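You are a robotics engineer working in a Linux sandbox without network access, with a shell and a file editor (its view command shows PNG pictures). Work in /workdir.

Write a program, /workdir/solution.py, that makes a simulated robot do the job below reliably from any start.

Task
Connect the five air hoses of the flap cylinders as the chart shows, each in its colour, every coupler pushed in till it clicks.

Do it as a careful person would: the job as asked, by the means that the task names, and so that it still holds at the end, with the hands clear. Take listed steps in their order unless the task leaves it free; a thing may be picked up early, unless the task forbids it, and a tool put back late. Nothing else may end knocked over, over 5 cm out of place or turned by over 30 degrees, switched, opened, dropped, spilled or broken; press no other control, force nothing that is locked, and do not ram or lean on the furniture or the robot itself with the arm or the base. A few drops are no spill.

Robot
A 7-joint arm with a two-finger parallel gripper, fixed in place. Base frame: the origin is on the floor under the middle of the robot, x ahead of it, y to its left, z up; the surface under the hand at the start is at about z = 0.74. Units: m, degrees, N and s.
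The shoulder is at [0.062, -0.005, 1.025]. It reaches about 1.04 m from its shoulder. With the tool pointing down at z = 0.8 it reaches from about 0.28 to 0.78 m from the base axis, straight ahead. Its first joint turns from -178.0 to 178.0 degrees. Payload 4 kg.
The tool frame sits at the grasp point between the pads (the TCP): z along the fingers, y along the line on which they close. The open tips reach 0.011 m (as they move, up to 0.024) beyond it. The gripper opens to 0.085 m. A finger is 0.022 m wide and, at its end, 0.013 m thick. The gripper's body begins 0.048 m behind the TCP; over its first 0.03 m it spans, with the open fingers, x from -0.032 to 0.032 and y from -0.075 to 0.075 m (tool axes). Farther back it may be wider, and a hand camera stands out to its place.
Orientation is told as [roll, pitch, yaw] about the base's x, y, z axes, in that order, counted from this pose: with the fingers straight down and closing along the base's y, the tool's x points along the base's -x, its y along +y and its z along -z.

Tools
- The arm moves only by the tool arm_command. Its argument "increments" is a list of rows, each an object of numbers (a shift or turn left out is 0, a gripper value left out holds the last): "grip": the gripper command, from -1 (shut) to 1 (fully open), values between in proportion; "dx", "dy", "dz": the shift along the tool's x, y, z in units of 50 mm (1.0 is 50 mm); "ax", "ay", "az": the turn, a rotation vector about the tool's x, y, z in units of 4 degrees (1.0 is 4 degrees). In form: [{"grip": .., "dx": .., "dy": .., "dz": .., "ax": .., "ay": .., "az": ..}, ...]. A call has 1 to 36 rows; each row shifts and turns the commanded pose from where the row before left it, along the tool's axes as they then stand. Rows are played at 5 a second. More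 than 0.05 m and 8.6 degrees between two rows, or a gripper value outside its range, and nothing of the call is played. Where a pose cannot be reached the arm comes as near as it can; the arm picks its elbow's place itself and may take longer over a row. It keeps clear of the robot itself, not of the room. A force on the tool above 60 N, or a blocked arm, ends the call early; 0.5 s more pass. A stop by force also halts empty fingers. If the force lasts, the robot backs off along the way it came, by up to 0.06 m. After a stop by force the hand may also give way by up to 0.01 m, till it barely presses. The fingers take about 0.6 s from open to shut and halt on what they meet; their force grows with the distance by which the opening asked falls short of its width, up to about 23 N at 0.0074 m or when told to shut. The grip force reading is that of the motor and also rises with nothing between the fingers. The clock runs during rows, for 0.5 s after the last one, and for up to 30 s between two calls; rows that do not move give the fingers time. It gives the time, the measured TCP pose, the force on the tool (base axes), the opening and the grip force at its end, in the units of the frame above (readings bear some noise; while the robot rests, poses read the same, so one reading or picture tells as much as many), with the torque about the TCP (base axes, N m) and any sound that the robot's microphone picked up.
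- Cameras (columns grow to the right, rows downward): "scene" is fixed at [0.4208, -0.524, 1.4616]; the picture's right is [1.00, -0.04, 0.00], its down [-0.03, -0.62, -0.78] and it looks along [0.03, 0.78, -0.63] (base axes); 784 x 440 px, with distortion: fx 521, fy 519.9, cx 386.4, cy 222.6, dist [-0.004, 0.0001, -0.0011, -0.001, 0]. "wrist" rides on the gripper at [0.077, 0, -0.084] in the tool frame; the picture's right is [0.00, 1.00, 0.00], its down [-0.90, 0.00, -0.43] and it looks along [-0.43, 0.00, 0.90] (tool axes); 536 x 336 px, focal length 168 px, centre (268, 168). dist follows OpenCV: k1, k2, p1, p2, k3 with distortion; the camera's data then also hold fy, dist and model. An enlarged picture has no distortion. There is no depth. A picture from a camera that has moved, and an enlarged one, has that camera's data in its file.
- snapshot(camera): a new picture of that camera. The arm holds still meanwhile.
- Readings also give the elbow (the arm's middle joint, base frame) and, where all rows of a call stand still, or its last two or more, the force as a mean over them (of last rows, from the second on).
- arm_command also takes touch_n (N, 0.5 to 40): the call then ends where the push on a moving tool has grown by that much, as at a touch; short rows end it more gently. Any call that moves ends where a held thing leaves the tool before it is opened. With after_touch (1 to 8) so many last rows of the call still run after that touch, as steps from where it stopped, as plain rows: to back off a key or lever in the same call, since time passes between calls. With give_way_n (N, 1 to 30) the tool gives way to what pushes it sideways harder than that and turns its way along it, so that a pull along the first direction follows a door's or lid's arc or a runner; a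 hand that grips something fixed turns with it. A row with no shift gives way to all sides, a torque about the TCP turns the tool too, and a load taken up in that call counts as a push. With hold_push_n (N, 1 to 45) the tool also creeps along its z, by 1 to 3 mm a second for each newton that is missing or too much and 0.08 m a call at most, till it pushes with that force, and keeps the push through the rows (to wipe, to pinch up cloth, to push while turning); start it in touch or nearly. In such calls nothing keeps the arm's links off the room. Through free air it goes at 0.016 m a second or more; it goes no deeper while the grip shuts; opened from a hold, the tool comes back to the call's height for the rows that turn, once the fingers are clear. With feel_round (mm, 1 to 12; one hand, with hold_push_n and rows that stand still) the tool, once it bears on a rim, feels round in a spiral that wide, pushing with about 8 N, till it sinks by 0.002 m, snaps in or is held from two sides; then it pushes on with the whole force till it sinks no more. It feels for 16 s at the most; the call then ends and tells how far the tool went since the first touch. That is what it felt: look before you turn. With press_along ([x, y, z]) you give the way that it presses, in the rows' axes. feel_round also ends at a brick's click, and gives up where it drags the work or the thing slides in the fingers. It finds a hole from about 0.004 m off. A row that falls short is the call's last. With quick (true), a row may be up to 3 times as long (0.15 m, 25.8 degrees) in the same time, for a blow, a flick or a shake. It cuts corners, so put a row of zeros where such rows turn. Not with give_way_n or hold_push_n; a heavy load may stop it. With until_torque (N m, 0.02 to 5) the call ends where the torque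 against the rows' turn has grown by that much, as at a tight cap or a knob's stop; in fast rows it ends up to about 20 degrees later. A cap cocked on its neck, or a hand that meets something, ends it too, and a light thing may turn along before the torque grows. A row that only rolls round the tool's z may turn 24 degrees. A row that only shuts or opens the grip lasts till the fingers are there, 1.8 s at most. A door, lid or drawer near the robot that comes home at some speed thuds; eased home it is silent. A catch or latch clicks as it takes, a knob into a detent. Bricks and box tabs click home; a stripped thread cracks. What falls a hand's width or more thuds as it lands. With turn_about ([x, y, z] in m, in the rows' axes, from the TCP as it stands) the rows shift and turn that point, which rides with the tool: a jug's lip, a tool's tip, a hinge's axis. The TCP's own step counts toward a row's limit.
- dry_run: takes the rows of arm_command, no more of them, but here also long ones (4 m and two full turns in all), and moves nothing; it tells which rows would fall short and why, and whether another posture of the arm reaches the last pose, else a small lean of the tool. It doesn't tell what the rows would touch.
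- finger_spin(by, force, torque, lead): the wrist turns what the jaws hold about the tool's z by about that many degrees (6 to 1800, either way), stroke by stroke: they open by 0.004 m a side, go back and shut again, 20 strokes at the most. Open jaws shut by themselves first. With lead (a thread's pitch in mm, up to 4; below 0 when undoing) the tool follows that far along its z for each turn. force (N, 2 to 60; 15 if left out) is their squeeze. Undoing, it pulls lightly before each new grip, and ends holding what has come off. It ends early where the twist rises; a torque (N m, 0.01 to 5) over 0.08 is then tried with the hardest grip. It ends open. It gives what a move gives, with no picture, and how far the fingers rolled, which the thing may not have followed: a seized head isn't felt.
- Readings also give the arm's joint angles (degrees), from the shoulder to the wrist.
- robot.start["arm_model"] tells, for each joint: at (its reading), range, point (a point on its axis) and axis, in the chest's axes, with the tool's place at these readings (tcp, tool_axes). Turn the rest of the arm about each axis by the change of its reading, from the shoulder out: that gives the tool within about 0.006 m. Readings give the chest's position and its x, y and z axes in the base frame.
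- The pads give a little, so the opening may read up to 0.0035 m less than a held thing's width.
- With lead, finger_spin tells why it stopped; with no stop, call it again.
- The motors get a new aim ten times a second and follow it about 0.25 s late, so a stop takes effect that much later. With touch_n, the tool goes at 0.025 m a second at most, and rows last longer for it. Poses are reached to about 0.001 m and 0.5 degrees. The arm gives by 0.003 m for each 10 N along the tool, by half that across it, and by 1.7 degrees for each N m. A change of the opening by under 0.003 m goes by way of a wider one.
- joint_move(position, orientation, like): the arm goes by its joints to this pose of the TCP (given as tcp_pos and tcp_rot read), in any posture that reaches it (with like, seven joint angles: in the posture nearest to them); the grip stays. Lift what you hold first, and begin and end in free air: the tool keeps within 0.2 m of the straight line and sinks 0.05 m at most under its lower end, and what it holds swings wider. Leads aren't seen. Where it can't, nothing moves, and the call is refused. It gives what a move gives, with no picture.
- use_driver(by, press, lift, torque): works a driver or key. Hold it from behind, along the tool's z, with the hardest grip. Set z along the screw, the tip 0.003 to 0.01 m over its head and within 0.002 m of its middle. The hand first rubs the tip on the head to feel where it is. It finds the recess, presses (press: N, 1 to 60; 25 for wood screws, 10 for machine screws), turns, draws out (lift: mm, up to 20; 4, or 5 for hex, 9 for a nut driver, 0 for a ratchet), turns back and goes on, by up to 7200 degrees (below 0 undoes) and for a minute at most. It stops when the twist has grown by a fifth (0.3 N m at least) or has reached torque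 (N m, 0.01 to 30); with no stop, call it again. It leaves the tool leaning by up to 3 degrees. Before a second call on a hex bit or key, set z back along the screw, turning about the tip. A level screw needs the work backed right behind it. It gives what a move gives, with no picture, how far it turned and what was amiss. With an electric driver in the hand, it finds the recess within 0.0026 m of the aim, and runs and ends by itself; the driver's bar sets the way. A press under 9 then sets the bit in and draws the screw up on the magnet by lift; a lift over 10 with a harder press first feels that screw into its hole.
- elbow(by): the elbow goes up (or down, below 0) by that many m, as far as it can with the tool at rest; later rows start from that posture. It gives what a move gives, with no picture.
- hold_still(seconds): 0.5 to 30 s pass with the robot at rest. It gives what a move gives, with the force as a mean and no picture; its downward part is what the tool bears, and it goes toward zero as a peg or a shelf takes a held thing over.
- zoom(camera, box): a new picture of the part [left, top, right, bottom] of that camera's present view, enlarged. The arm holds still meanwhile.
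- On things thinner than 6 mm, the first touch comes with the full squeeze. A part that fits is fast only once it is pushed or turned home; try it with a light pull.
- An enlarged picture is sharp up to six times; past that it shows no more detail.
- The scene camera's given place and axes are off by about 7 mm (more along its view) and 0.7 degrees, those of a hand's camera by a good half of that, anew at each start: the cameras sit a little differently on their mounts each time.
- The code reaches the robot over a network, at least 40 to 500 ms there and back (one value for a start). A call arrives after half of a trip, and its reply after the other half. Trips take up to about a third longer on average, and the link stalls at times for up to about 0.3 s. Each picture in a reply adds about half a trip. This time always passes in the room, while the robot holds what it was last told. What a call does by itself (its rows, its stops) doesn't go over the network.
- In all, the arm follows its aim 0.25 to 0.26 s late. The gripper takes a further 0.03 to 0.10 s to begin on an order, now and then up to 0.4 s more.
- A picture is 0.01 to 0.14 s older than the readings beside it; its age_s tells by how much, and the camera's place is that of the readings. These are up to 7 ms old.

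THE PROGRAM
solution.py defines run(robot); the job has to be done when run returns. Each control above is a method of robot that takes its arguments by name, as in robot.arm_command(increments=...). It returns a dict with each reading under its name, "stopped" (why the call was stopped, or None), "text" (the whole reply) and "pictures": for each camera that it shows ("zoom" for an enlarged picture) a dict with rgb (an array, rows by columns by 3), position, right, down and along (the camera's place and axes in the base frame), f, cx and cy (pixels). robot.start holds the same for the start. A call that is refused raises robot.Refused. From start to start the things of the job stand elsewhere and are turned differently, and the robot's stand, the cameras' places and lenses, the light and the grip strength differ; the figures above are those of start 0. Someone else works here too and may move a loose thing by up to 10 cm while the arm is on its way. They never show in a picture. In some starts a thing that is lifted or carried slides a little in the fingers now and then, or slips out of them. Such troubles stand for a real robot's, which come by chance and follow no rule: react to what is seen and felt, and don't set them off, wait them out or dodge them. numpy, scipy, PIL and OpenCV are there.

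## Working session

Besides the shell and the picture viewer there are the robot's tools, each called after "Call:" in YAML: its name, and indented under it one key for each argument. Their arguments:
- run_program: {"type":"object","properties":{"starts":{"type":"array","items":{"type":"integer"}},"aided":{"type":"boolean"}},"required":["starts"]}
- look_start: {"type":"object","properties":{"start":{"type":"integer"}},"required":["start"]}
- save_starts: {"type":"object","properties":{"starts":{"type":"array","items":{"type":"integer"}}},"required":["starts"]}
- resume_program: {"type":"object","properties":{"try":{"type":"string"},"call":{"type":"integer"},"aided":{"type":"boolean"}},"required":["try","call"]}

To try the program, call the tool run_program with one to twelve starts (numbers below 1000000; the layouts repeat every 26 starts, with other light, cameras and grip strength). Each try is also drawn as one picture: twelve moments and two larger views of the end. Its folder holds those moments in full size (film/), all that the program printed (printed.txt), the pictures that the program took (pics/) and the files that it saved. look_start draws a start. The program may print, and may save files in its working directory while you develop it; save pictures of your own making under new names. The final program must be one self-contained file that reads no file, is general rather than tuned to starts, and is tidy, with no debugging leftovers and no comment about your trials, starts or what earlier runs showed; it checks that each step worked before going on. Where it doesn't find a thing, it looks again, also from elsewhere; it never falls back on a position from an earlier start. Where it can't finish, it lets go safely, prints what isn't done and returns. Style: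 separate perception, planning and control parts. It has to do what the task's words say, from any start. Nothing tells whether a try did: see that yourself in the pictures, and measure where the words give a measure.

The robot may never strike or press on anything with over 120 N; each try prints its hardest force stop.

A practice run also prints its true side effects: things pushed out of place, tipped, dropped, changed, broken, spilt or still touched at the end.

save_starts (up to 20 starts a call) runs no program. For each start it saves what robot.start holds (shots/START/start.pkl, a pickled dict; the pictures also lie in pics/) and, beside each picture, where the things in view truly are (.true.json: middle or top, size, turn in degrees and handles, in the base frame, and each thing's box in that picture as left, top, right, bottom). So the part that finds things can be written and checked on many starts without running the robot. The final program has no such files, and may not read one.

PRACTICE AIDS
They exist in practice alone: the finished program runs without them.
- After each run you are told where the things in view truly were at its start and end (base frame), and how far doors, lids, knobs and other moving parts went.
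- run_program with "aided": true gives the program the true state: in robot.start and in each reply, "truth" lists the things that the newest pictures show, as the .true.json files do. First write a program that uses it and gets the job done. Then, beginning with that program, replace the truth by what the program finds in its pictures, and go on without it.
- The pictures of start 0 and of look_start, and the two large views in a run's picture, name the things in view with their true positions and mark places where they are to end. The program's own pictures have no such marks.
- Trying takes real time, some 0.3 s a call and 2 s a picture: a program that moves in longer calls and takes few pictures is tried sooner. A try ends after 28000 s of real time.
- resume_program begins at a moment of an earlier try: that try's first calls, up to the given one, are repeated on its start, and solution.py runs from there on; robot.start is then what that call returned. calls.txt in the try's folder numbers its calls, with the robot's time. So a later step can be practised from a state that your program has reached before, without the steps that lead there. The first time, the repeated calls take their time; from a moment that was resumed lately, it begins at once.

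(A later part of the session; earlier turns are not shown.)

View /tmp/a.png

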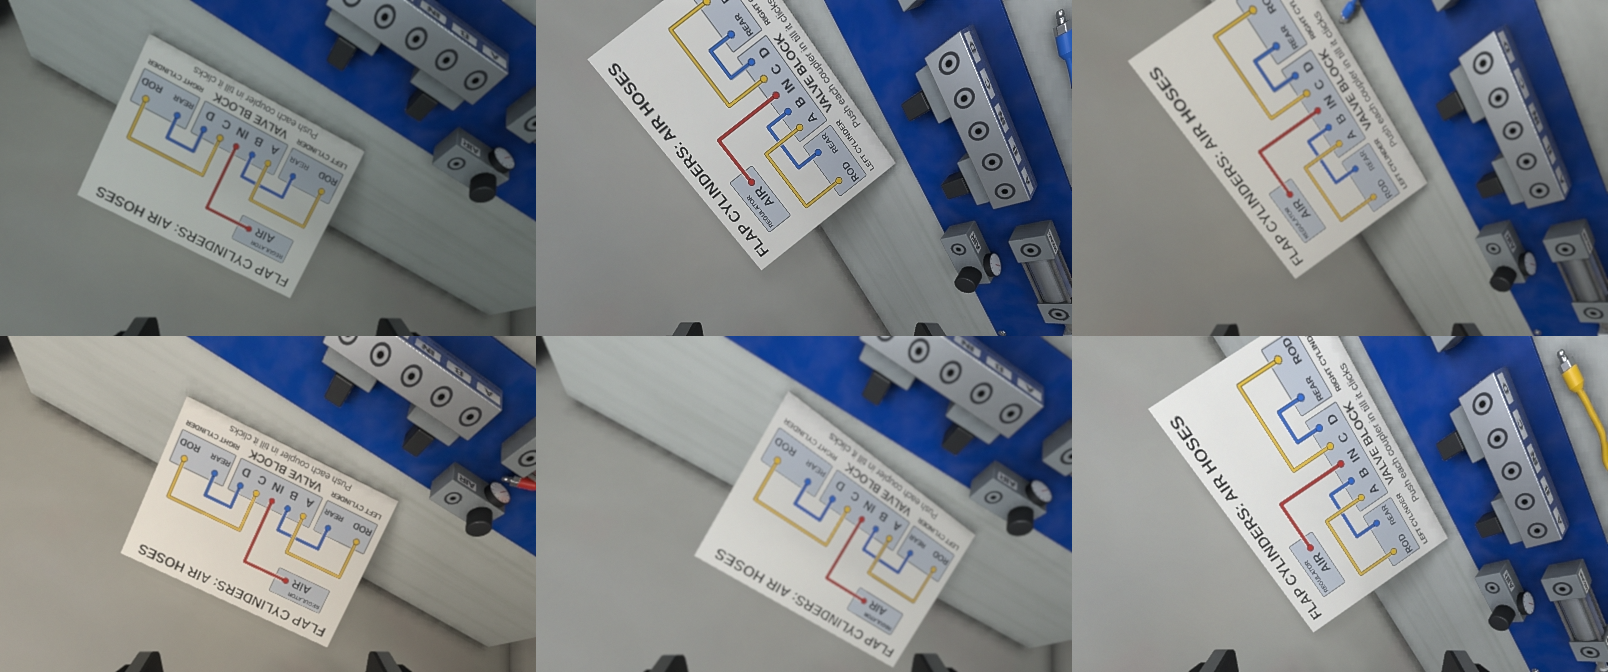

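```bash
cd /workdir; ls; ls dev dev/src runs; wc -l dev/src/*; cat dev/src/10_base.py dev/src/20_view.py
```

```text
__pycache__
dev
pics
runs
shots
solution.py
start0
dev:
a.png
b.png
base.py
build.sh
c.png
cal0.pkl
cal4.pkl
collect.py
exp1.py
lg.sh
mont.py
pat.py
pk.py
src
t1.py
t10.py
t11.py
t12.py
t13.py
t14.py
t2.py
t3.py
t4.py
t5.py
t6.py
t7.py
t8.py
t9.py
tail.py
util.py

dev/src:
10_base.py
20_view.py
30_coupler.py
40_room.py
50_path.py
55_grasp.py
60_arm.py
70_job.py

runs:
004_start0
005_start0
006_start0
007_start0
008_start0
009_start4
010_start4
011_start0
012_start0
012_start4
013_start0
013_start1
013_start12
013_start13
013_start15
013_start18
013_start21
013_start23
013_start24
013_start4
013_start8
013_start9
  249 dev/src/10_base.py
  283 dev/src/20_view.py
  277 dev/src/30_coupler.py
   98 dev/src/40_room.py
   70 dev/src/50_path.py
  230 dev/src/55_grasp.py
  104 dev/src/60_arm.py
  260 dev/src/70_job.py
 1571 total
"""Connects the five air hoses of the flap cylinders as the chart shows.

The file has four parts: the shapes of the things, perception, planning and control.
Lengths are in metres, angles in degrees and forces in newtons.
"""
from collections import Counter
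from dataclasses import astuple, dataclass, field, replace
from functools import cached_property, lru_cache
from itertools import product

import cv2
import numpy as np
from scipy import ndimage
from scipy.optimize import least_squares
from scipy.spatial.transform import Rotation

# ======================================================================================
# Shapes of the things
# ======================================================================================

# The rig's own frame has its origin in the mouth of the port IN; u runs to the right along
# the row of ports, v away from the robot and z up.
PORTS = {
    "left ROD": (-0.305, 0.0), "left REAR": (-0.185, 0.0),
    "A": (-0.088, 0.0), "B": (-0.044, 0.0), "IN": (0.0, 0.0), "C": (0.044, 0.0), "D": (0.088, 0.0),
    "right REAR": (0.185, 0.0), "right ROD": (0.305, 0.0),
    "AIR": (-0.165, 0.095),
}
RING_INNER, RING_OUTER = 0.0084, 0.012
BENCH_Z, PLATE_Z = -0.0495, -0.0435
NOMINAL_BENCH_HEIGHT = 0.74
PLATE = (-0.405, 0.405, -0.055, 0.125)
CHART_FOOT, CHART_LEAN = 0.15, 0.36

# Solid parts as (u from, u to, v from, v to, top).
RIG_PARTS = [
    (*PLATE, PLATE_Z),
    (-0.110, 0.110, -0.021, 0.021, 0.0),       # valve block
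    (-0.102, 0.102, 0.021, 0.076, 0.0),        # its solenoids
    (-0.325, -0.165, -0.020, 0.020, 0.0),      # cylinders
    (0.165, 0.325, -0.020, 0.020, 0.0),
    (-0.390, -0.325, -0.013, 0.013, -0.008),   # their rods
    (0.325, 0.390, -0.013, 0.013, -0.008),
    (-0.245, -0.144, 0.072, 0.118, 0.0),       # regulator
    (-0.236, -0.198, 0.077, 0.113, 0.030),     # its knob
    (-0.234, -0.196, 0.058, 0.072, 0.008),     # its gauge
]
RIG_BOXES = np.array([[(u0, v0, -1.0), (u1, v1, top)] for u0, u1, v0, v1, top in RIG_PARTS])

# A coupler along its axis, counted from its middle toward its tip.
TIP, NUT_FACE, SLEEVE_FRONT, SLEEVE_BACK, CONE_BACK = 0.0235, 0.0105, 0.0015, -0.0175, -0.0235
SLEEVE_RADIUS, CONE_RADIUS, HOSE_RADIUS = 0.007, 0.0039, 0.003
TAPER, NIPPLE_RADIUS, TIP_RADIUS = 0.021, 0.0035, 0.0022
SEATED_HEIGHT = 0.0118
HOSE_LENGTH = 0.338
COLOURS = ("red", "blue", "yellow")

# The hand in the tool frame.
TOOL_DOWN = np.diag([-1.0, 1.0, -1.0])
CAMERA_PLACE = np.array([0.0768, 0.0, -0.0841])
CAMERA_AXES = np.array([[0.0, 1.0, 0.0], [-0.9025, 0.0, -0.4307], [-0.4307, 0.0, 0.9025]]).T
FULL_OPENING = 0.0854
PAD_HALF_WIDTH, PAD_END = 0.011, 0.0238
WRIST_BEHIND_TCP = 0.3095

SHOULDER = np.array([0.06, 0.0, 1.025])
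UPPER_ARM, FOREARM = 0.421, 0.314
ARM_STIFFNESS = 1400.0

UP = np.array([0.0, 0.0, 1.0])


# ======================================================================================
# Geometry
# ======================================================================================

def unit(v):
    v = np.asarray(v, float)
    return v / np.maximum(np.linalg.norm(v, axis=-1, keepdims=True), 1e-12)


def turn(rotation_vector):
    """The matrix of a rotation vector in degrees."""
    return Rotation.from_rotvec(rotation_vector, degrees=True).as_matrix()


def level(azimuth):
    return np.array([np.cos(np.radians(azimuth)), np.sin(np.radians(azimuth)), 0.0])


def azimuth_of(v):
    return float(np.degrees(np.arctan2(v[1], v[0])))


def angle_between(a, b):
    return float(np.degrees(np.arccos(np.clip(unit(a) @ unit(b), -1.0, 1.0))))


def wrapped(angle):
    return (angle + 180.0) % 360.0 - 180.0


def ramp(x, zero, one):
    """Rises from 0 where x is at the first value to 1 where it is at the second."""
    return np.clip((x - zero) / (one - zero), 0.0, 1.0)


def dot(a, b):
    return np.sum(a * b, axis=-1)


def distance(a, b):
    return np.linalg.norm(np.subtract(a, b), axis=-1)


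def box_distance(points, boxes):
    """The distance of points from the nearest of boxes (low corner, high corner); below zero inside."""
    flat, boxes = np.float32(points.reshape(-1, 3).T.copy()), np.float32(boxes)[..., None]
    x, y, z = (np.maximum(boxes[:, 0, k] - flat[k], flat[k] - boxes[:, 1, k]) for k in range(3))
    outside = np.sqrt(np.maximum(x, 0) ** 2 + np.maximum(y, 0) ** 2 + np.maximum(z, 0) ** 2)
    return (outside + np.minimum(np.maximum(np.maximum(x, y), z), 0)).min(axis=0).reshape(points.shape[:-1])


def turn_onto(a, b):
    """The least rotation that takes direction a to direction b."""
    return turn(unit(np.cross(a, b)) * angle_between(a, b))


def across(axis):
    """Two unit vectors at right angles to an axis (or to each of an array of axes)."""
    axis = np.asarray(axis, float)
    helper = np.where(np.abs(axis[..., 2:]) < 0.9, UP, np.array([1.0, 0.0, 0.0]))
    first = unit(np.cross(axis, helper))
    return first, np.cross(axis, first)


def spread_directions(count):
    """Unit vectors spread evenly over the sphere."""
    k = np.arange(count) + 0.5
    z, phi = 1 - 2 * k / count, np.pi * (1 + 5 ** 0.5) * k
    return np.column_stack([np.sqrt(1 - z * z) * np.cos(phi), np.sqrt(1 - z * z) * np.sin(phi), z])


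@dataclass
class Pose:
    """A pose of the tool: the place of the TCP and the tool's axes as columns."""
    place: np.ndarray
    axes: np.ndarray

    @classmethod
    def read(cls, reply):
        rotation = Rotation.from_euler("xyz", reply["tcp_rot"], degrees=True).as_matrix()
        return cls(np.array(reply["tcp_pos"], float), rotation @ TOOL_DOWN)

    @classmethod
    def compose(cls, place, yaw, swing):
        """The tool turned by yaw about the vertical, then swung by a level rotation vector."""
        return cls(np.asarray(place, float), turn(swing) @ turn(yaw * UP) @ TOOL_DOWN)

    def yaw_and_swing(self):
        fingers = self.axes[:, 2]
        swing = unit(np.cross(-UP, fingers)) * angle_between(-UP, fingers)
        return azimuth_of(-(turn(-swing) @ self.axes[:, 0])), swing

    def shifted(self, shift):
        return Pose(self.place + shift, self.axes)

    def to_base(self, points):
        return self.place + np.asarray(points) @ self.axes.T

    def to_tool(self, points):
        return (np.asarray(points) - self.place) @ self.axes

    def wrist(self):
        return self.place - WRIST_BEHIND_TCP * self.axes[:, 2]


@dataclass
class Rig:
    """Where the plate with the ports stands, and each port's measured offset from the drawing."""
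    origin: np.ndarray
    yaw: float
    offsets: dict = field(default_factory=dict)

    def __post_init__(self):
        self.axes = turn(self.yaw * UP)
        self.right, self.back = self.axes[:, 0], self.axes[:, 1]

    def to_base(self, points):
        return self.origin + np.asarray(points, float) @ self.axes.T

    def to_rig(self, points):
        return (np.asarray(points) - self.origin) @ self.axes

    def port(self, name):
        return self.to_base([*PORTS[name], 0.0]) + self.offsets.get(name, 0.0)

    def seated(self, name, colour):
        """A coupler as it sits in a port."""
        return Coupler(colour, self.port(name) + SEATED_HEIGHT * UP, -UP)

    def clearance(self, points):
        """The distance of points from the bench and the rig; below zero inside them."""
        local = self.to_rig(points)
        return np.minimum(box_distance(local, RIG_BOXES), local[..., 2] - BENCH_Z)

    def chart_clearance(self, points):
        """The distance of points from the strip behind the plate in which the chart stands."""
        local = self.to_rig(points)
        height = local[..., 2] - BENCH_Z
        return np.maximum(CHART_FOOT + CHART_LEAN * height - local[..., 1], height - 0.27)


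@dataclass(eq=False)
class Coupler:
    """A coupler by its middle and the direction in which its tip points."""
    colour: str
    middle: np.ndarray
    axis: np.ndarray

    def at(self, along):
        return self.middle + np.multiply.outer(along, self.axis)

    def in_base(self, pose):
        return Coupler(self.colour, pose.to_base(self.middle), pose.axes @ self.axis)

    def in_tool(self, pose):
        return Coupler(self.colour, pose.to_tool(self.middle), self.axis @ pose.axes)


@dataclass(eq=False)
class Hose:
    """What is seen of a hose: its line, its loose couplers and the ports that it is plugged into."""
    colour: str
    line: np.ndarray
    loose: list
    ports: list


@dataclass(frozen=True)
class Link:
    """A line of the chart."""
    colour: str
    ports: tuple

    def __str__(self):
        return f"{self.colour} hose from {self.ports[0]} to {self.ports[1]}"


# ======================================================================================
# Perception: pictures
# ======================================================================================

@dataclass
class Tint:
    """How a camera shows grey, and the hue in which it shows the blue plate."""
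    white: np.ndarray
    plate_hue: float = 0.14


class View:
    """A picture with its camera; mount is that camera's error (shift, then rotation vector)."""

    def __init__(self, picture, mount=None, tint=None):
        self.picture = picture
        self.rgb = np.asarray(picture["rgb"], np.float32)
        self.grey = self.rgb.mean(axis=2)
        self.height, self.width = self.grey.shape
        self.tint = tint or Tint(white_of(self.rgb))
        self.focal = np.array([picture["f"], picture.get("fy", picture["f"])], float)
        self.centre = np.array([picture["cx"], picture["cy"]], float) - 0.5
        self.distortion = picture.get("dist")
        left, _, right = np.linalg.svd(np.column_stack([picture[k] for k in ("right", "down", "along")]))
        self.given = np.array(picture["position"], float), left @ right
        self.remount(np.zeros(6) if mount is None else mount)

    def remount(self, mount):
        place, axes = self.given
        self.place, self.axes = place + axes @ mount[:3], axes @ turn(mount[3:])

    def tool(self):
        """The tool's pose when a picture of the wrist camera was taken."""
        place, axes = self.given
        tool_axes = axes @ CAMERA_AXES.T
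        return Pose(place - tool_axes @ CAMERA_PLACE, tool_axes)

    def depth(self, points):
        return (points - self.place) @ self.axes[:, 2]

    def project(self, points):
        local = (np.asarray(points) - self.place) @ self.axes
        flat = local[..., :2] / np.maximum(local[..., 2:], 1e-3)
        if self.distortion is not None:
            k1, k2, p1, p2, k3 = self.distortion
            x, y = np.clip(flat[..., 0], -1.5, 1.5), np.clip(flat[..., 1], -1.5, 1.5)
            r2 = x * x + y * y
            gain = 1 + r2 * (k1 + r2 * (k2 + r2 * k3))
            flat = np.stack([x * gain + 2 * p1 * x * y + p2 * (r2 + 2 * x * x),
                             y * gain + p1 * (r2 + 2 * y * y) + 2 * p2 * x * y], axis=-1)
        return flat * self.focal + self.centre

    def rays(self, pixels):
        flat = (np.asarray(pixels, float) - self.centre) / self.focal
        return unit(np.concatenate([flat, np.ones_like(flat[..., :1])], axis=-1) @ self.axes.T)

    def shows(self, pixels, margin=0.0):
        x, y = pixels[..., 0], pixels[..., 1]
        return (x >= margin) & (x <= self.width - 1 - margin) & (y >= margin) & (y <= self.height - 1 - margin)

    def pixel_size(self, points):
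        return self.depth(points) / self.focal[0]

    @cached_property
    def light(self):
        """The red, green and blue light, as shares of that of a grey surface."""
        return np.moveaxis(cv2.GaussianBlur((self.rgb / np.float32(self.tint.white)) ** 2.2, (0, 0), 0.6), -1, 0)

    @cached_property
    def blue_hue(self):
        red, green, blue = self.light
        return (green - red) / np.maximum(blue - red, 1e-3)

    @cached_property
    def colours(self):
        """For each colour of hose, how surely each pixel has it (0 to 1)."""
        red, green, blue = self.light
        warm_hue = (green - blue) / np.maximum(red - blue, 1e-3)
        greener = cv2.medianBlur(self.blue_hue, 3) - self.tint.plate_hue
        maps = {
            "red": ramp((red - green) / (red + 0.02), 0.3, 0.6) * ramp(np.abs(warm_hue), 0.3, 0.15),
            "yellow": ramp((red - blue) / (red + 0.03), 0.3, 0.6) * ramp(np.abs(warm_hue - 0.62), 0.35, 0.25),
            "blue": ramp((blue - red) / (blue + 0.04), 0.3, 0.6) * ramp(greener, 0.02, 0.045) * ramp(greener, 0.3, 0.2),
        }
        return {colour: values.astype(np.float32) for colour, values in maps.items()}

    @cached_property
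    def hose_maps(self):
        """For each colour, maps that peak along its hoses and along the hoses that may cover them."""
        soft = {colour: cv2.GaussianBlur(values, (0, 0), 1.6) for colour, values in self.colours.items()}
        return {colour: (soft[colour], sum(soft.values()) - soft[colour]) for colour in soft}

    @cached_property
    def smooth(self):
        return cv2.GaussianBlur(self.rgb, (0, 0), 0.8)

    def colour_at(self, colour, points):
        """How surely the points show the colour, and whether they are in the picture."""
        pixels = self.project(points)
        return sample(self.colours[colour], pixels), self.shows(pixels) & (self.depth(points) > 0.03)


def sample(image, pixels, interpolation=cv2.INTER_LINEAR):
    """The image's values at fractional pixels; outside it, those of its border."""
    shape = pixels.shape[:-1]
    flat = np.clip(pixels.reshape(-1, 2), -1e4, 1e4).astype(np.float32)
    padded = np.resize(flat, (len(flat) // 256 + 1, 256, 2))
    values = cv2.remap(image, padded, None, interpolation, borderMode=cv2.BORDER_REPLICATE)
    return values.reshape(-1, *image.shape[2:])[:len(flat)].reshape(*shape, *image.shape[2:])


def white_of(rgb):
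    """The colour of the grey surfaces in a picture."""
    pixels = rgb.reshape(-1, 3)
    bright = pixels.mean(axis=1)
    grey = (np.ptp(pixels, axis=1) < 0.35 * bright) & (bright > 0.6 * np.percentile(bright, 90)) & (bright < 240)
    return np.median(pixels[grey] if grey.sum() > 100 else pixels, axis=0).clip(1.0)


def plane_grid(origin, first, second, steps_first, steps_second):
    """Points of a plane, as rows along second by columns along first."""
    return origin + steps_first[None, :, None] * first + steps_second[:, None, None] * second


# ======================================================================================
# Perception: the rig
# ======================================================================================

def find_plate(views, bench_height):
    """The rig's rough pose from its dark blue plate, or None."""
    cell = 0.005
    steps = np.arange(-1.1, 1.1, cell)
    grid = plane_grid((bench_height + PLATE_Z - BENCH_Z) * UP, level(0), level(90), steps, steps)
    votes = np.zeros(grid.shape[:2], np.float32)
    for view in views:
        red, green, blue = np.moveaxis(view.rgb / view.tint.white, -1, 0)
        plate = ((blue > 2.2 * red + 0.04) & (blue > 1.6 * green)).astype(np.float32)
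        pixels = view.project(grid)
        votes = np.maximum(votes, sample(plate, pixels) * view.shows(pixels))
    half = np.arange(-0.46, 0.461, cell)
    x, y = np.meshgrid(half, half)
    middle = (PLATE[2] + PLATE[3]) / 2

    def match(yaw):
        u, v = x * level(yaw)[0] + y * level(yaw)[1], y * level(yaw)[0] - x * level(yaw)[1]
        beyond = np.maximum(np.abs(u) - PLATE[1], np.abs(v) - (PLATE[3] - middle))
        kernel = np.where(beyond < 0, 1.0, np.where(beyond < 0.03, -0.7, 0.0)) * (beyond > -0.03)
        score = cv2.filter2D(votes, -1, kernel.astype(np.float32)) / kernel.clip(0).sum()
        row, column = np.unravel_index(score.argmax(), score.shape)
        return score.max(), yaw, grid[row, column]

    rough = max(map(match, np.arange(0, 180, 4.0)), key=lambda m: m[0])
    score, yaw, centre = max(map(match, rough[1] + np.arange(-3, 3.1, 0.5)), key=lambda m: m[0])
    if score < 0.25:
        return None
    if level(yaw + 90) @ centre < 0:
        yaw += 180
    return Rig(centre - middle * level(yaw + 90) - PLATE_Z * UP, wrapped(yaw))


def ring_scores(view, guess, reach, cell):
    """How well a port's dark ring fits at each level shift from the guess, as rows of y by columns of x."""
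    rim = 0.015
    steps = np.arange(-int(rim / cell), int(rim / cell) + 1) * cell
    radius = np.hypot(*np.meshgrid(steps, steps))
    ring = np.clip((RING_OUTER - radius) / cell + 0.5, 0, 1) * np.clip((radius - RING_INNER) / cell + 0.5, 0, 1)
    used = (radius < rim) & (radius > 0.006)
    wide = np.arange(-int((rim + reach) / cell), int((rim + reach) / cell) + 1) * cell
    patch = sample(view.grey, view.project(plane_grid(guess, level(0), level(90), wide, wide)))
    score = cv2.matchTemplate(patch, (1 - ring).astype(np.float32), cv2.TM_CCOEFF_NORMED,
                              mask=used.astype(np.float32))
    return np.where(np.abs(score) <= 1.0, score, 0.0)


def find_ring(view, guess, reach):
    """The pixel of the port's dark ring that lies within reach of the guess, or None."""
    cell = 0.0004
    if not view.shows(view.project(guess + 0.015 * np.array([level(a) for a in range(0, 360, 45)]))).all():
        return None
    score = ring_scores(view, guess, reach, cell)
    row, column = np.unravel_index(score.argmax(), score.shape)
    if score.max() < 0.7 or not (0 < row < len(score) - 1 and 0 < column < len(score) - 1):
        return None

    def peak(before, at, after):
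        return 0.5 * (before - after) / (before - 2 * at + after)

    found = np.array([column + peak(*score[row, column - 1:column + 2]),
                      row + peak(*score[row - 1:row + 2, column])]) - (len(score) - 1) / 2
    return view.project(guess + np.append(found * cell, 0.0))


def centred_on_ports(views, rig):
    """The rig shifted and turned to where the most rings lie near its ports."""
    cell = 0.001

    def match(yaw):
        trial = Rig(rig.origin, yaw)
        votes = sum(ndimage.maximum_filter((ring_scores(view, trial.port(name), 0.07, cell) - 0.6).clip(0), 11)
                    for view in views for name in PORTS if view.shows(view.project(trial.port(name)), -60))
        votes = ndimage.gaussian_filter(votes, 3.0)
        shift = np.array(np.unravel_index(votes.argmax(), votes.shape))[::-1] - (len(votes) - 1) / 2
        return votes.max(), Rig(rig.origin + np.append(shift * cell, 0.0), yaw)

    return max(map(match, rig.yaw + np.array([-3.0, -1.5, 0.0, 1.5, 3.0])), key=lambda m: m[0])[1]


def measure_rig(views, rig):
    """Fits the ports and the wrist camera's mount to pictures of the ports from several sides.

    Gives the rig, the mount and the number of sightings that agree with the fit.
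    """
    names, mount, agreeing = list(PORTS), np.zeros(6), 0
    rig = centred_on_ports(views, rig)
    for reach, slack in ((0.016, 1e-5), (0.008, 1e-4), (0.003, 4e-4)):
        sightings = [(view, name, pixel) for view in views for name in names
                     if (pixel := find_ring(view, rig.port(name), reach)) is not None]
        if len(sightings) < 8:
            return rig, mount, 0

        def unpack(x):
            return Rig(x[6:9], x[9], dict(zip(names, slack * x[10:].reshape(-1, 3))))

        def misfit(x):
            for view in views:
                view.remount(x[:6])
            trial = unpack(x)
            errors = [(view.project(trial.port(name)) - pixel) / 0.25 for view, name, pixel in sightings]
            return np.concatenate([*errors, x[:3] / 0.006, x[3:6] / 0.6, x[10:]])

        start = np.concatenate([mount, rig.origin, [rig.yaw], np.zeros(3 * len(names))])
        scale = np.concatenate([[1e-3] * 3, [0.1] * 3, [1e-3] * 3, [0.1], np.ones(3 * len(names))])
        fit = least_squares(misfit, start, x_scale=scale, loss="soft_l1")
        errors = np.linalg.norm(misfit(fit.x)[:2 * len(sightings)].reshape(-1, 2), axis=1)
        rig, mount, agreeing = unpack(fit.x), fit.x[:6], int((errors < 3.0).sum())
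    return rig, mount, agreeing


def measure_tint(views):
    """The tint that the pictures of the plate have in common."""
    white = np.median([view.tint.white for view in views], axis=0)
    hues = []
    for view in views:
        view = View(view.picture, tint=Tint(white))
        red, _, blue = view.light
        hues.append(view.blue_hue[blue > 4 * red + 0.15])
    return Tint(white, float(np.median(np.concatenate(hues))))


# ======================================================================================
# Perception: the chart
# ======================================================================================

def read_chart(view, rig):
    """The five links that the chart shows, or None.

    Its lines end in dots: nine in a row, in the order of the ports, and the regulator's above them.
    """
    face = plane_grid(rig.to_base([0.0, CHART_FOOT, BENCH_Z]), rig.right, unit(UP + CHART_LEAN * rig.back),
                      np.arange(-0.35, 0.45, 0.001), np.arange(0.06, 0.36, 0.001))
    dots = []
    for colour in COLOURS:
        values, shown = view.colour_at(colour, face)
        mask = (values > 0.4) & shown
        thickness = ndimage.gaussian_filter(mask.astype(float), 4.0)
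        lines, count = ndimage.label(ndimage.distance_transform_edt(~mask) < 10)
        for line in range(1, count + 1):
            pixels = np.argwhere(mask & (lines == line))
            if len(pixels) > 300:
                first = pixels[thickness[tuple(pixels.T)].argmax()]
                rest = pixels[distance(pixels, first) > 20]
                dots += [(*dot_at, colour, line) for dot_at in (first, rest[thickness[tuple(rest.T)].argmax()])]
    if len(dots) != len(PORTS):
        return None
    *row, top = sorted(dots)
    if row[-1][0] - row[0][0] > 40 or top[0] - row[-1][0] < 40:
        return None
    ends = {}
    for name, (_, _, colour, line) in zip(PORTS, [*sorted(row, key=lambda d: d[1]), top]):
        ends.setdefault((colour, line), []).append(name)
    return [Link(colour, tuple(ports)) for (colour, _), ports in ends.items()]
```

```bash
cd /workdir; cat dev/src/30_coupler.py
```

```text
# ======================================================================================
# Perception: couplers
# ======================================================================================

# Places on a coupler (along its axis, across it) that have its colour, and ones that have not.
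COLOURED_SPOTS = np.array([*product((-0.001, -0.008, -0.015), (-0.004, 0.0, 0.004)),
                           (-0.021, 0.0), (-0.027, 0.0), (-0.033, 0.0)])
PLAIN_SPOTS = np.array([*product((-0.001, -0.008, -0.015), (-0.0095, 0.0095)),
                        *product((0.008, 0.014), (-0.003, 0.0, 0.003)), (-0.031, -0.0075), (-0.031, 0.0075)])


def coupler_likeness(views, colour, middles, axes):
    """For each view and each pose of a coupler, how well the colours agree (1 at best); NaN out of view."""
    spots = np.vstack([COLOURED_SPOTS, PLAIN_SPOTS])
    weights = np.concatenate([np.full(len(COLOURED_SPOTS), 1 / len(COLOURED_SPOTS)),
                              np.full(len(PLAIN_SPOTS), -1.5 / len(PLAIN_SPOTS))])
    scores = []
    for view in views:
        side = unit(np.cross(axes, middles - view.place))
        points = middles[:, None] + spots[:, :1] * axes[:, None] + spots[:, 1:] * side[:, None]
        values, shown = view.colour_at(colour, points)
        scores.append(np.where(shown.mean(axis=1) > 0.85, values @ weights, np.nan))
    return np.array(scores)


def agreed(scores):
    """One score from those of the views: two must see the thing, and the worst of more counts little."""
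    ranked = -np.sort(-np.nan_to_num(scores, nan=-9.0), axis=0)
    others = ranked[2:]
    weights = 0.4 * (others > -9.0)
    return (ranked[:2].clip(-1).sum(axis=0) + (weights * others.clip(0)).sum(axis=0)) / (2 + weights.sum(axis=0))


def thick_spots(views, colour, rig):
    """Places at which the colour is as thick as a sleeve in two views or more, the likeliest first."""
    thickness = [cv2.distanceTransform((view.colours[colour] > 0.5).astype(np.uint8), cv2.DIST_L2, 5)
                 for view in views]
    found = []
    for view, thick in zip(views, thickness):
        smooth = cv2.GaussianBlur(thick, (0, 0), 1.5)
        rows, columns = np.nonzero((smooth == ndimage.maximum_filter(smooth, 9)) & (thick >= 2.0))
        depths = SLEEVE_RADIUS * view.focal[0] / thick[rows, columns, None] * np.linspace(0.6, 1.35, 120)
        rays = view.rays(np.column_stack([columns, rows]))
        points = view.place + depths[..., None] * (rays / (rays @ view.axes[:, 2])[:, None])[:, None]
        fits = []
        for other, other_thick in zip(views, thickness):
            pixels = other.project(points)
            share = sample(other_thick, pixels) * other.pixel_size(points) / SLEEVE_RADIUS
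            fits.append(np.where(other.shows(pixels), 1 - np.abs(share - 1), np.nan))
        free = (rig.clearance(points) > -0.002) | (rig.to_rig(points)[..., 1] < -0.24)
        fit = np.where(free & (rig.chart_clearance(points) > 0.01), agreed(np.array(fits)), 0.0)
        found += [(row.max(), line[row.argmax()]) for row, line in zip(fit, points) if row.max() > 0.62]
    spots = []
    for _, point in sorted(found, key=lambda f: -f[0]):
        if all(np.linalg.norm(point - other) > 0.006 for other in spots):
            spots.append(point)
    return spots[:30]


def find_couplers(views, colour, rig):
    """The couplers of one colour that the views show, plugged or loose."""
    directions, shifts = spread_directions(400), np.array([0.003, 0.0075, 0.012])
    axes = np.repeat(directions, len(shifts), axis=0)
    found = []
    for spot in thick_spots(views, colour, rig):
        middles = spot + axes * np.tile(shifts, len(directions))[:, None]
        scores = agreed(coupler_likeness(views, colour, middles, axes))
        if scores.max() > 0.5:
            coupler = fit_coupler(views, Coupler(colour, middles[scores.argmax()], axes[scores.argmax()]))
            found.append((likeness_of(views, coupler), coupler))
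    couplers = []
    for score, coupler in sorted(found, key=lambda f: -f[0]):
        apart = all(np.linalg.norm(coupler.at(-0.008) - other.at(-0.008)) > 0.011 for other in couplers)
        if score > 0.66 and apart:
            couplers.append(coupler)
    return couplers


def likeness_of(views, coupler):
    return float(agreed(coupler_likeness(views, coupler.colour, coupler.middle[None], coupler.axis[None]))[0])


def flank(view, coupler, ends, radii, count):
    """Points of the outline of a cylinder or cone on the coupler's axis, with their outward directions."""
    to_camera = view.place - coupler.middle
    height = to_camera @ coupler.axis
    level_part = to_camera - height * coupler.axis
    near, slope = unit(level_part), (radii[1] - radii[0]) / (ends[1] - ends[0])
    cosine = (radii[0] + slope * (height - ends[0])) / max(np.linalg.norm(level_part), 1e-6)
    if abs(cosine) > 0.85:
        return np.zeros((0, 3)), np.zeros((0, 3))
    shares = np.tile(np.linspace(0.0, 1.0, count + 2)[1:-1], 2)
    radial = cosine * near + np.outer(np.repeat([-1, 1], count) * np.sqrt(1 - cosine ** 2), np.cross(coupler.axis, near))
    points = coupler.at(ends[0] + shares * (ends[1] - ends[0])) + (radii[0] + shares * (radii[1] - radii[0]))[:, None] * radial
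    return points, unit(radial - slope * coupler.axis)


def rim(view, coupler, along, radius, count):
    """Points of the near half of a circle on the coupler, with the directions across it toward the tip."""
    to_camera = view.place - coupler.middle
    near = unit(to_camera - (to_camera @ coupler.axis) * coupler.axis)
    angles = np.arcsin(np.linspace(-0.9, 0.9, count))
    radial = np.outer(np.cos(angles), near) + np.outer(np.sin(angles), np.cross(coupler.axis, near))
    points = coupler.at(along) + radius * radial
    outward = unit(np.cross(np.cross(coupler.axis, radial), points - view.place))
    return points, outward * np.sign(outward @ coupler.axis)[:, None]


def coloured_outline(view, coupler):
    parts = [flank(view, coupler, (SLEEVE_BACK, SLEEVE_FRONT), (SLEEVE_RADIUS, SLEEVE_RADIUS), 8),
             flank(view, coupler, (CONE_BACK, SLEEVE_BACK), (CONE_RADIUS, SLEEVE_RADIUS), 3),
             rim(view, coupler, SLEEVE_FRONT, SLEEVE_RADIUS, 9)]
    return np.vstack([points for points, _ in parts]), np.vstack([outward for _, outward in parts])


def colour_edges(view, colour, points, outward, reach):
    """How far out from each point the colour ends, and how clearly it does (0 to 1)."""
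    steps = np.linspace(-reach, reach, 25)
    values, shown = view.colour_at(colour, points[:, None] + steps[:, None] * outward[:, None])
    drop = np.clip(values[:, :-1] - values[:, 1:], 0.0, None)
    middles = (steps[:-1] + steps[1:]) / 2
    width = 1.5 * view.pixel_size(points)[:, None] + reach / 12
    nearby = np.exp(-0.5 * ((middles[:, None] - middles) / width[..., None]) ** 2)
    best = middles[(np.einsum("nij,nj->ni", nearby, drop) * (1 - 0.4 * np.abs(middles) / reach)).argmax(axis=1)]
    drop *= np.abs(middles - best[:, None]) < 2 * width
    total = drop.sum(axis=1)
    return drop @ middles / np.maximum(total, 1e-6), ramp(total, 0.3, 0.7) * shown.all(axis=1)


def nudged(coupler, points, outward, offsets, weights, shifts, spins):
    """The coupler moved, by the given kinds of shift and spin, so that its outline goes out by the offsets."""
    lever = 0.02
    effect = np.hstack([outward @ shifts.T, np.cross(points - coupler.middle, outward) @ spins.T / lever])
    motion, trust = np.zeros(effect.shape[1]), np.ones(len(offsets))
    for _ in range(6):
        weighted = effect * (weights ** 2 * trust)[:, None]
        motion = np.linalg.solve(weighted.T @ effect + np.eye(len(motion)) / 0.003 ** 2, weighted.T @ offsets)
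        errors = np.abs(effect @ motion - offsets) * weights
        trust = 1 / (1 + (errors / max(1.0, 2 * np.median(errors))) ** 2)
    spin = np.degrees(motion[len(shifts):] @ spins / lever)
    return Coupler(coupler.colour, coupler.middle + motion[:len(shifts)] @ shifts, turn(spin) @ coupler.axis)


def fit_coupler(views, coupler, reaches=(0.004, 0.003, 0.002, 0.002, 0.0015)):
    """The coupler moved till its coloured outline lies on the edges in the views."""
    for reach in reaches:
        parts = []
        for view in views:
            points, outward = coloured_outline(view, coupler)
            offsets, clear = colour_edges(view, coupler.colour, points, outward, reach)
            parts.append((points, outward, offsets, clear / (0.5 * np.abs(view.pixel_size(points)) + 0.0002)))
        coupler = nudged(coupler, *map(np.concatenate, zip(*parts)), np.eye(3), np.array(across(coupler.axis)))
    return coupler


def sharp_edges(view, coupler):
    """The edges of a held coupler that the pads leave in clear view, in short pieces; the sleeve's front first."""
    parts = [rim(view, coupler, SLEEVE_FRONT, SLEEVE_RADIUS, 45),
             rim(view, coupler, SLEEVE_BACK, SLEEVE_RADIUS, 27),
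             rim(view, coupler, CONE_BACK, CONE_RADIUS, 9),
             rim(view, coupler, TIP, TIP_RADIUS, 9),
             flank(view, coupler, (0.012, 0.015), (NIPPLE_RADIUS, NIPPLE_RADIUS), 9),
             flank(view, coupler, (0.0178, TAPER), (NIPPLE_RADIUS, NIPPLE_RADIUS), 9),
             flank(view, coupler, (TAPER, TIP), (NIPPLE_RADIUS, TIP_RADIUS), 9),
             flank(view, coupler, (CONE_BACK, SLEEVE_BACK), (CONE_RADIUS, SLEEVE_RADIUS), 9)]
    return [np.vstack(column).reshape(-1, 9, 3) for column in zip(*parts)]


def edge_offsets(view, coupler, reach):
    """For each piece of edge: its middle, its outward direction, how far out the picture has it and how clearly."""
    points, outward = sharp_edges(view, coupler)
    steps = np.arange(-reach, reach + 0.01, 0.25)
    size = view.pixel_size(coupler.middle)
    values = sample(view.smooth, view.project(points[:, :, None] + size * steps[:, None] * outward[:, :, None]),
                    cv2.INTER_CUBIC)
    values[:5] -= values[:5].mean(axis=-1, keepdims=True)
    contrast, steps = np.sqrt(distance(values[:, :, 4:], values[:, :, :-4])).mean(axis=1), steps[2:-2]
    best = (contrast * np.exp(-0.5 * (steps / reach) ** 2)).argmax(axis=1)
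    peaks = contrast[np.arange(len(best)), best]
    weights = (contrast - 0.7 * peaks[:, None]).clip(1e-9) * (np.abs(steps - steps[best, None]) < 1.6)
    clear = ramp(peaks ** 2, 1.5, 10.0) * view.shows(view.project(points), 2).all(axis=1)
    return points.mean(axis=1), unit(outward.mean(axis=1)), size * (weights @ steps) / weights.sum(axis=1), clear


def fit_held(view, guess):
    """The coupler between the pads, fitted to one close picture; None where it doesn't fit."""
    along = np.arange(-0.02, 0.02, 0.0003)
    bulge = SLEEVE_RADIUS * unit(view.place - guess.middle)
    coloured = view.colour_at(guess.colour, guess.at(along) + bulge)[0] - 0.5
    middle = guess.at(along[np.cumsum(coloured).argmax()] - SLEEVE_FRONT)
    closing, size, fits = view.tool().axes[:, 1], view.pixel_size(middle), []
    for deeper, pivot in product((0.0, -0.004, 0.004), (0, -8, 8, -18, 18, -30, 30)):
        axis = unit(guess.axis - (guess.axis @ closing) * closing)
        coupler = Coupler(guess.colour, middle - deeper * unit(bulge), turn(pivot * closing) @ axis)
        spins = np.array([closing, 0.1 * unit(bulge)])
        for reach in (12, 8, 5, 4, 4):
            points, outward, offsets, clear = edge_offsets(view, coupler, reach)
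            coupler = nudged(coupler, points, outward, offsets, clear / (0.3 * size), np.eye(3), spins)
        *_, offsets, clear = edge_offsets(view, coupler, 4)
        fits.append((np.mean(ramp(clear, 0.0, 0.4) * ramp(np.abs(offsets) / size, 1.6, 0.6)), coupler))
        if fits[-1][0] > 0.9:
            break
    support, coupler = max(fits, key=lambda fit: fit[0])
    return coupler if support > 0.65 else None


# ======================================================================================
# Perception: hoses
# ======================================================================================

def hose_evidence(views, colour, points):
    """For each view, how much the points look like the middle of a hose of the colour; NaN out of view."""
    scores = []
    for view in views:
        pixels = view.project(points)
        own, covered = (sample(image, pixels) for image in view.hose_maps[colour])
        scores.append(np.where(view.shows(pixels) & (view.depth(points) > 0.03), np.maximum(own, 0.5 * covered), np.nan))
    return np.array(scores)


def trace_hose(views, coupler, rig):
    """The line of the hose from a coupler on, a hose's length long, and how clearly each point is seen."""
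    step, beam = 0.008, 250
    bends = np.array([(0.0, 0.0)] + [(np.tan(np.radians(bend)) * np.cos(side), np.tan(np.radians(bend)) * np.sin(side))
                                     for bend, count in ((6, 6), (13, 10), (22, 12))
                                     for side in np.arange(count) * 2 * np.pi / count])
    bend_cost = 3.0 * dot(bends, bends)
    lines, headings, totals = coupler.at(CONE_BACK)[None, None], -coupler.axis[None], np.zeros(1)
    for _ in range(round(HOSE_LENGTH / step)):
        first, second = across(headings)
        onward = unit(headings[:, None] + bends[:, :1] * first[:, None] + bends[:, 1:] * second[:, None])
        points = lines[:, -1, None] + step * onward
        gain = np.nan_to_num(hose_evidence(views, coupler.colour, points), nan=0.45).mean(axis=0)
        sunk = ramp(rig.clearance(points), 0.002, -0.004) * (rig.to_rig(points)[..., 1] > -0.26)
        scores = (totals[:, None] + gain - sunk - bend_cost).ravel()
        points, onward = points.reshape(-1, 3), onward.reshape(-1, 3)
        order = np.argsort(-scores)[:8 * beam]
        cells = np.hstack([points[order] / 0.002, onward[order] / 0.25]).round().astype(int) @ 1009 ** np.arange(6)
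        kept = order[np.sort(np.unique(cells, return_index=True)[1])[:beam]]
        lines = np.concatenate([lines[kept // len(bends)], points[kept, None]], axis=1)
        headings, totals = onward[kept], scores[kept]
    return lines[0], agreed(hose_evidence(views, coupler.colour, lines[0]))


def seen_part(line, evidence):
    """The line up to where it is lost from sight for long."""
    lost = np.flatnonzero(ndimage.uniform_filter1d(evidence.clip(0), 7, mode="nearest") < 0.4)
    return line[:max(lost[0] - 1, 2)] if len(lost) else line


def find_hoses(views, rig, plugged):
    """The hoses that the views show; plugged gives the colour of the coupler in each port."""
    hoses = []
    for colour in COLOURS:
        seats = {rig.seated(port, colour): port for port in plugged if plugged[port] == colour}
        loose = [coupler for coupler in find_couplers(views, colour, rig)
                 if all(distance(coupler.middle, seat.middle) > 0.012 for seat in seats)]
        ends = [seat for seat in seats if sum(view.shows(view.project(seat.middle)) for view in views) >= 2] + loose
        lines, partners = {}, {}
        for end in ends:
            if end in partners:
                continue
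            line, evidence = trace_hose(views, end, rig)
            lines[end] = seen_part(line, evidence)
            gaps = {other: distance(line[-6:], other.at(CONE_BACK)).min() for other in [*seats, *loose]
                    if other is not end and other not in partners and (line[-4] - line[-7]) @ other.axis > 0}
            partner = min(gaps, key=gaps.get, default=None)
            if partner and gaps[partner] < 0.018 and evidence.clip(0).mean() > 0.55:
                partners[end], partners[partner] = partner, end
                lines[end] = line[:len(line) - 5 + distance(line[-6:], partner.at(CONE_BACK)).argmin()]
                lines.pop(partner, None)
        for end, line in lines.items():
            both = [end] + ([partners[end]] if end in partners else [])
            hoses.append(Hose(colour, line, [c for c in both if c not in seats], [seats[c] for c in both if c in seats]))
    return hoses
```

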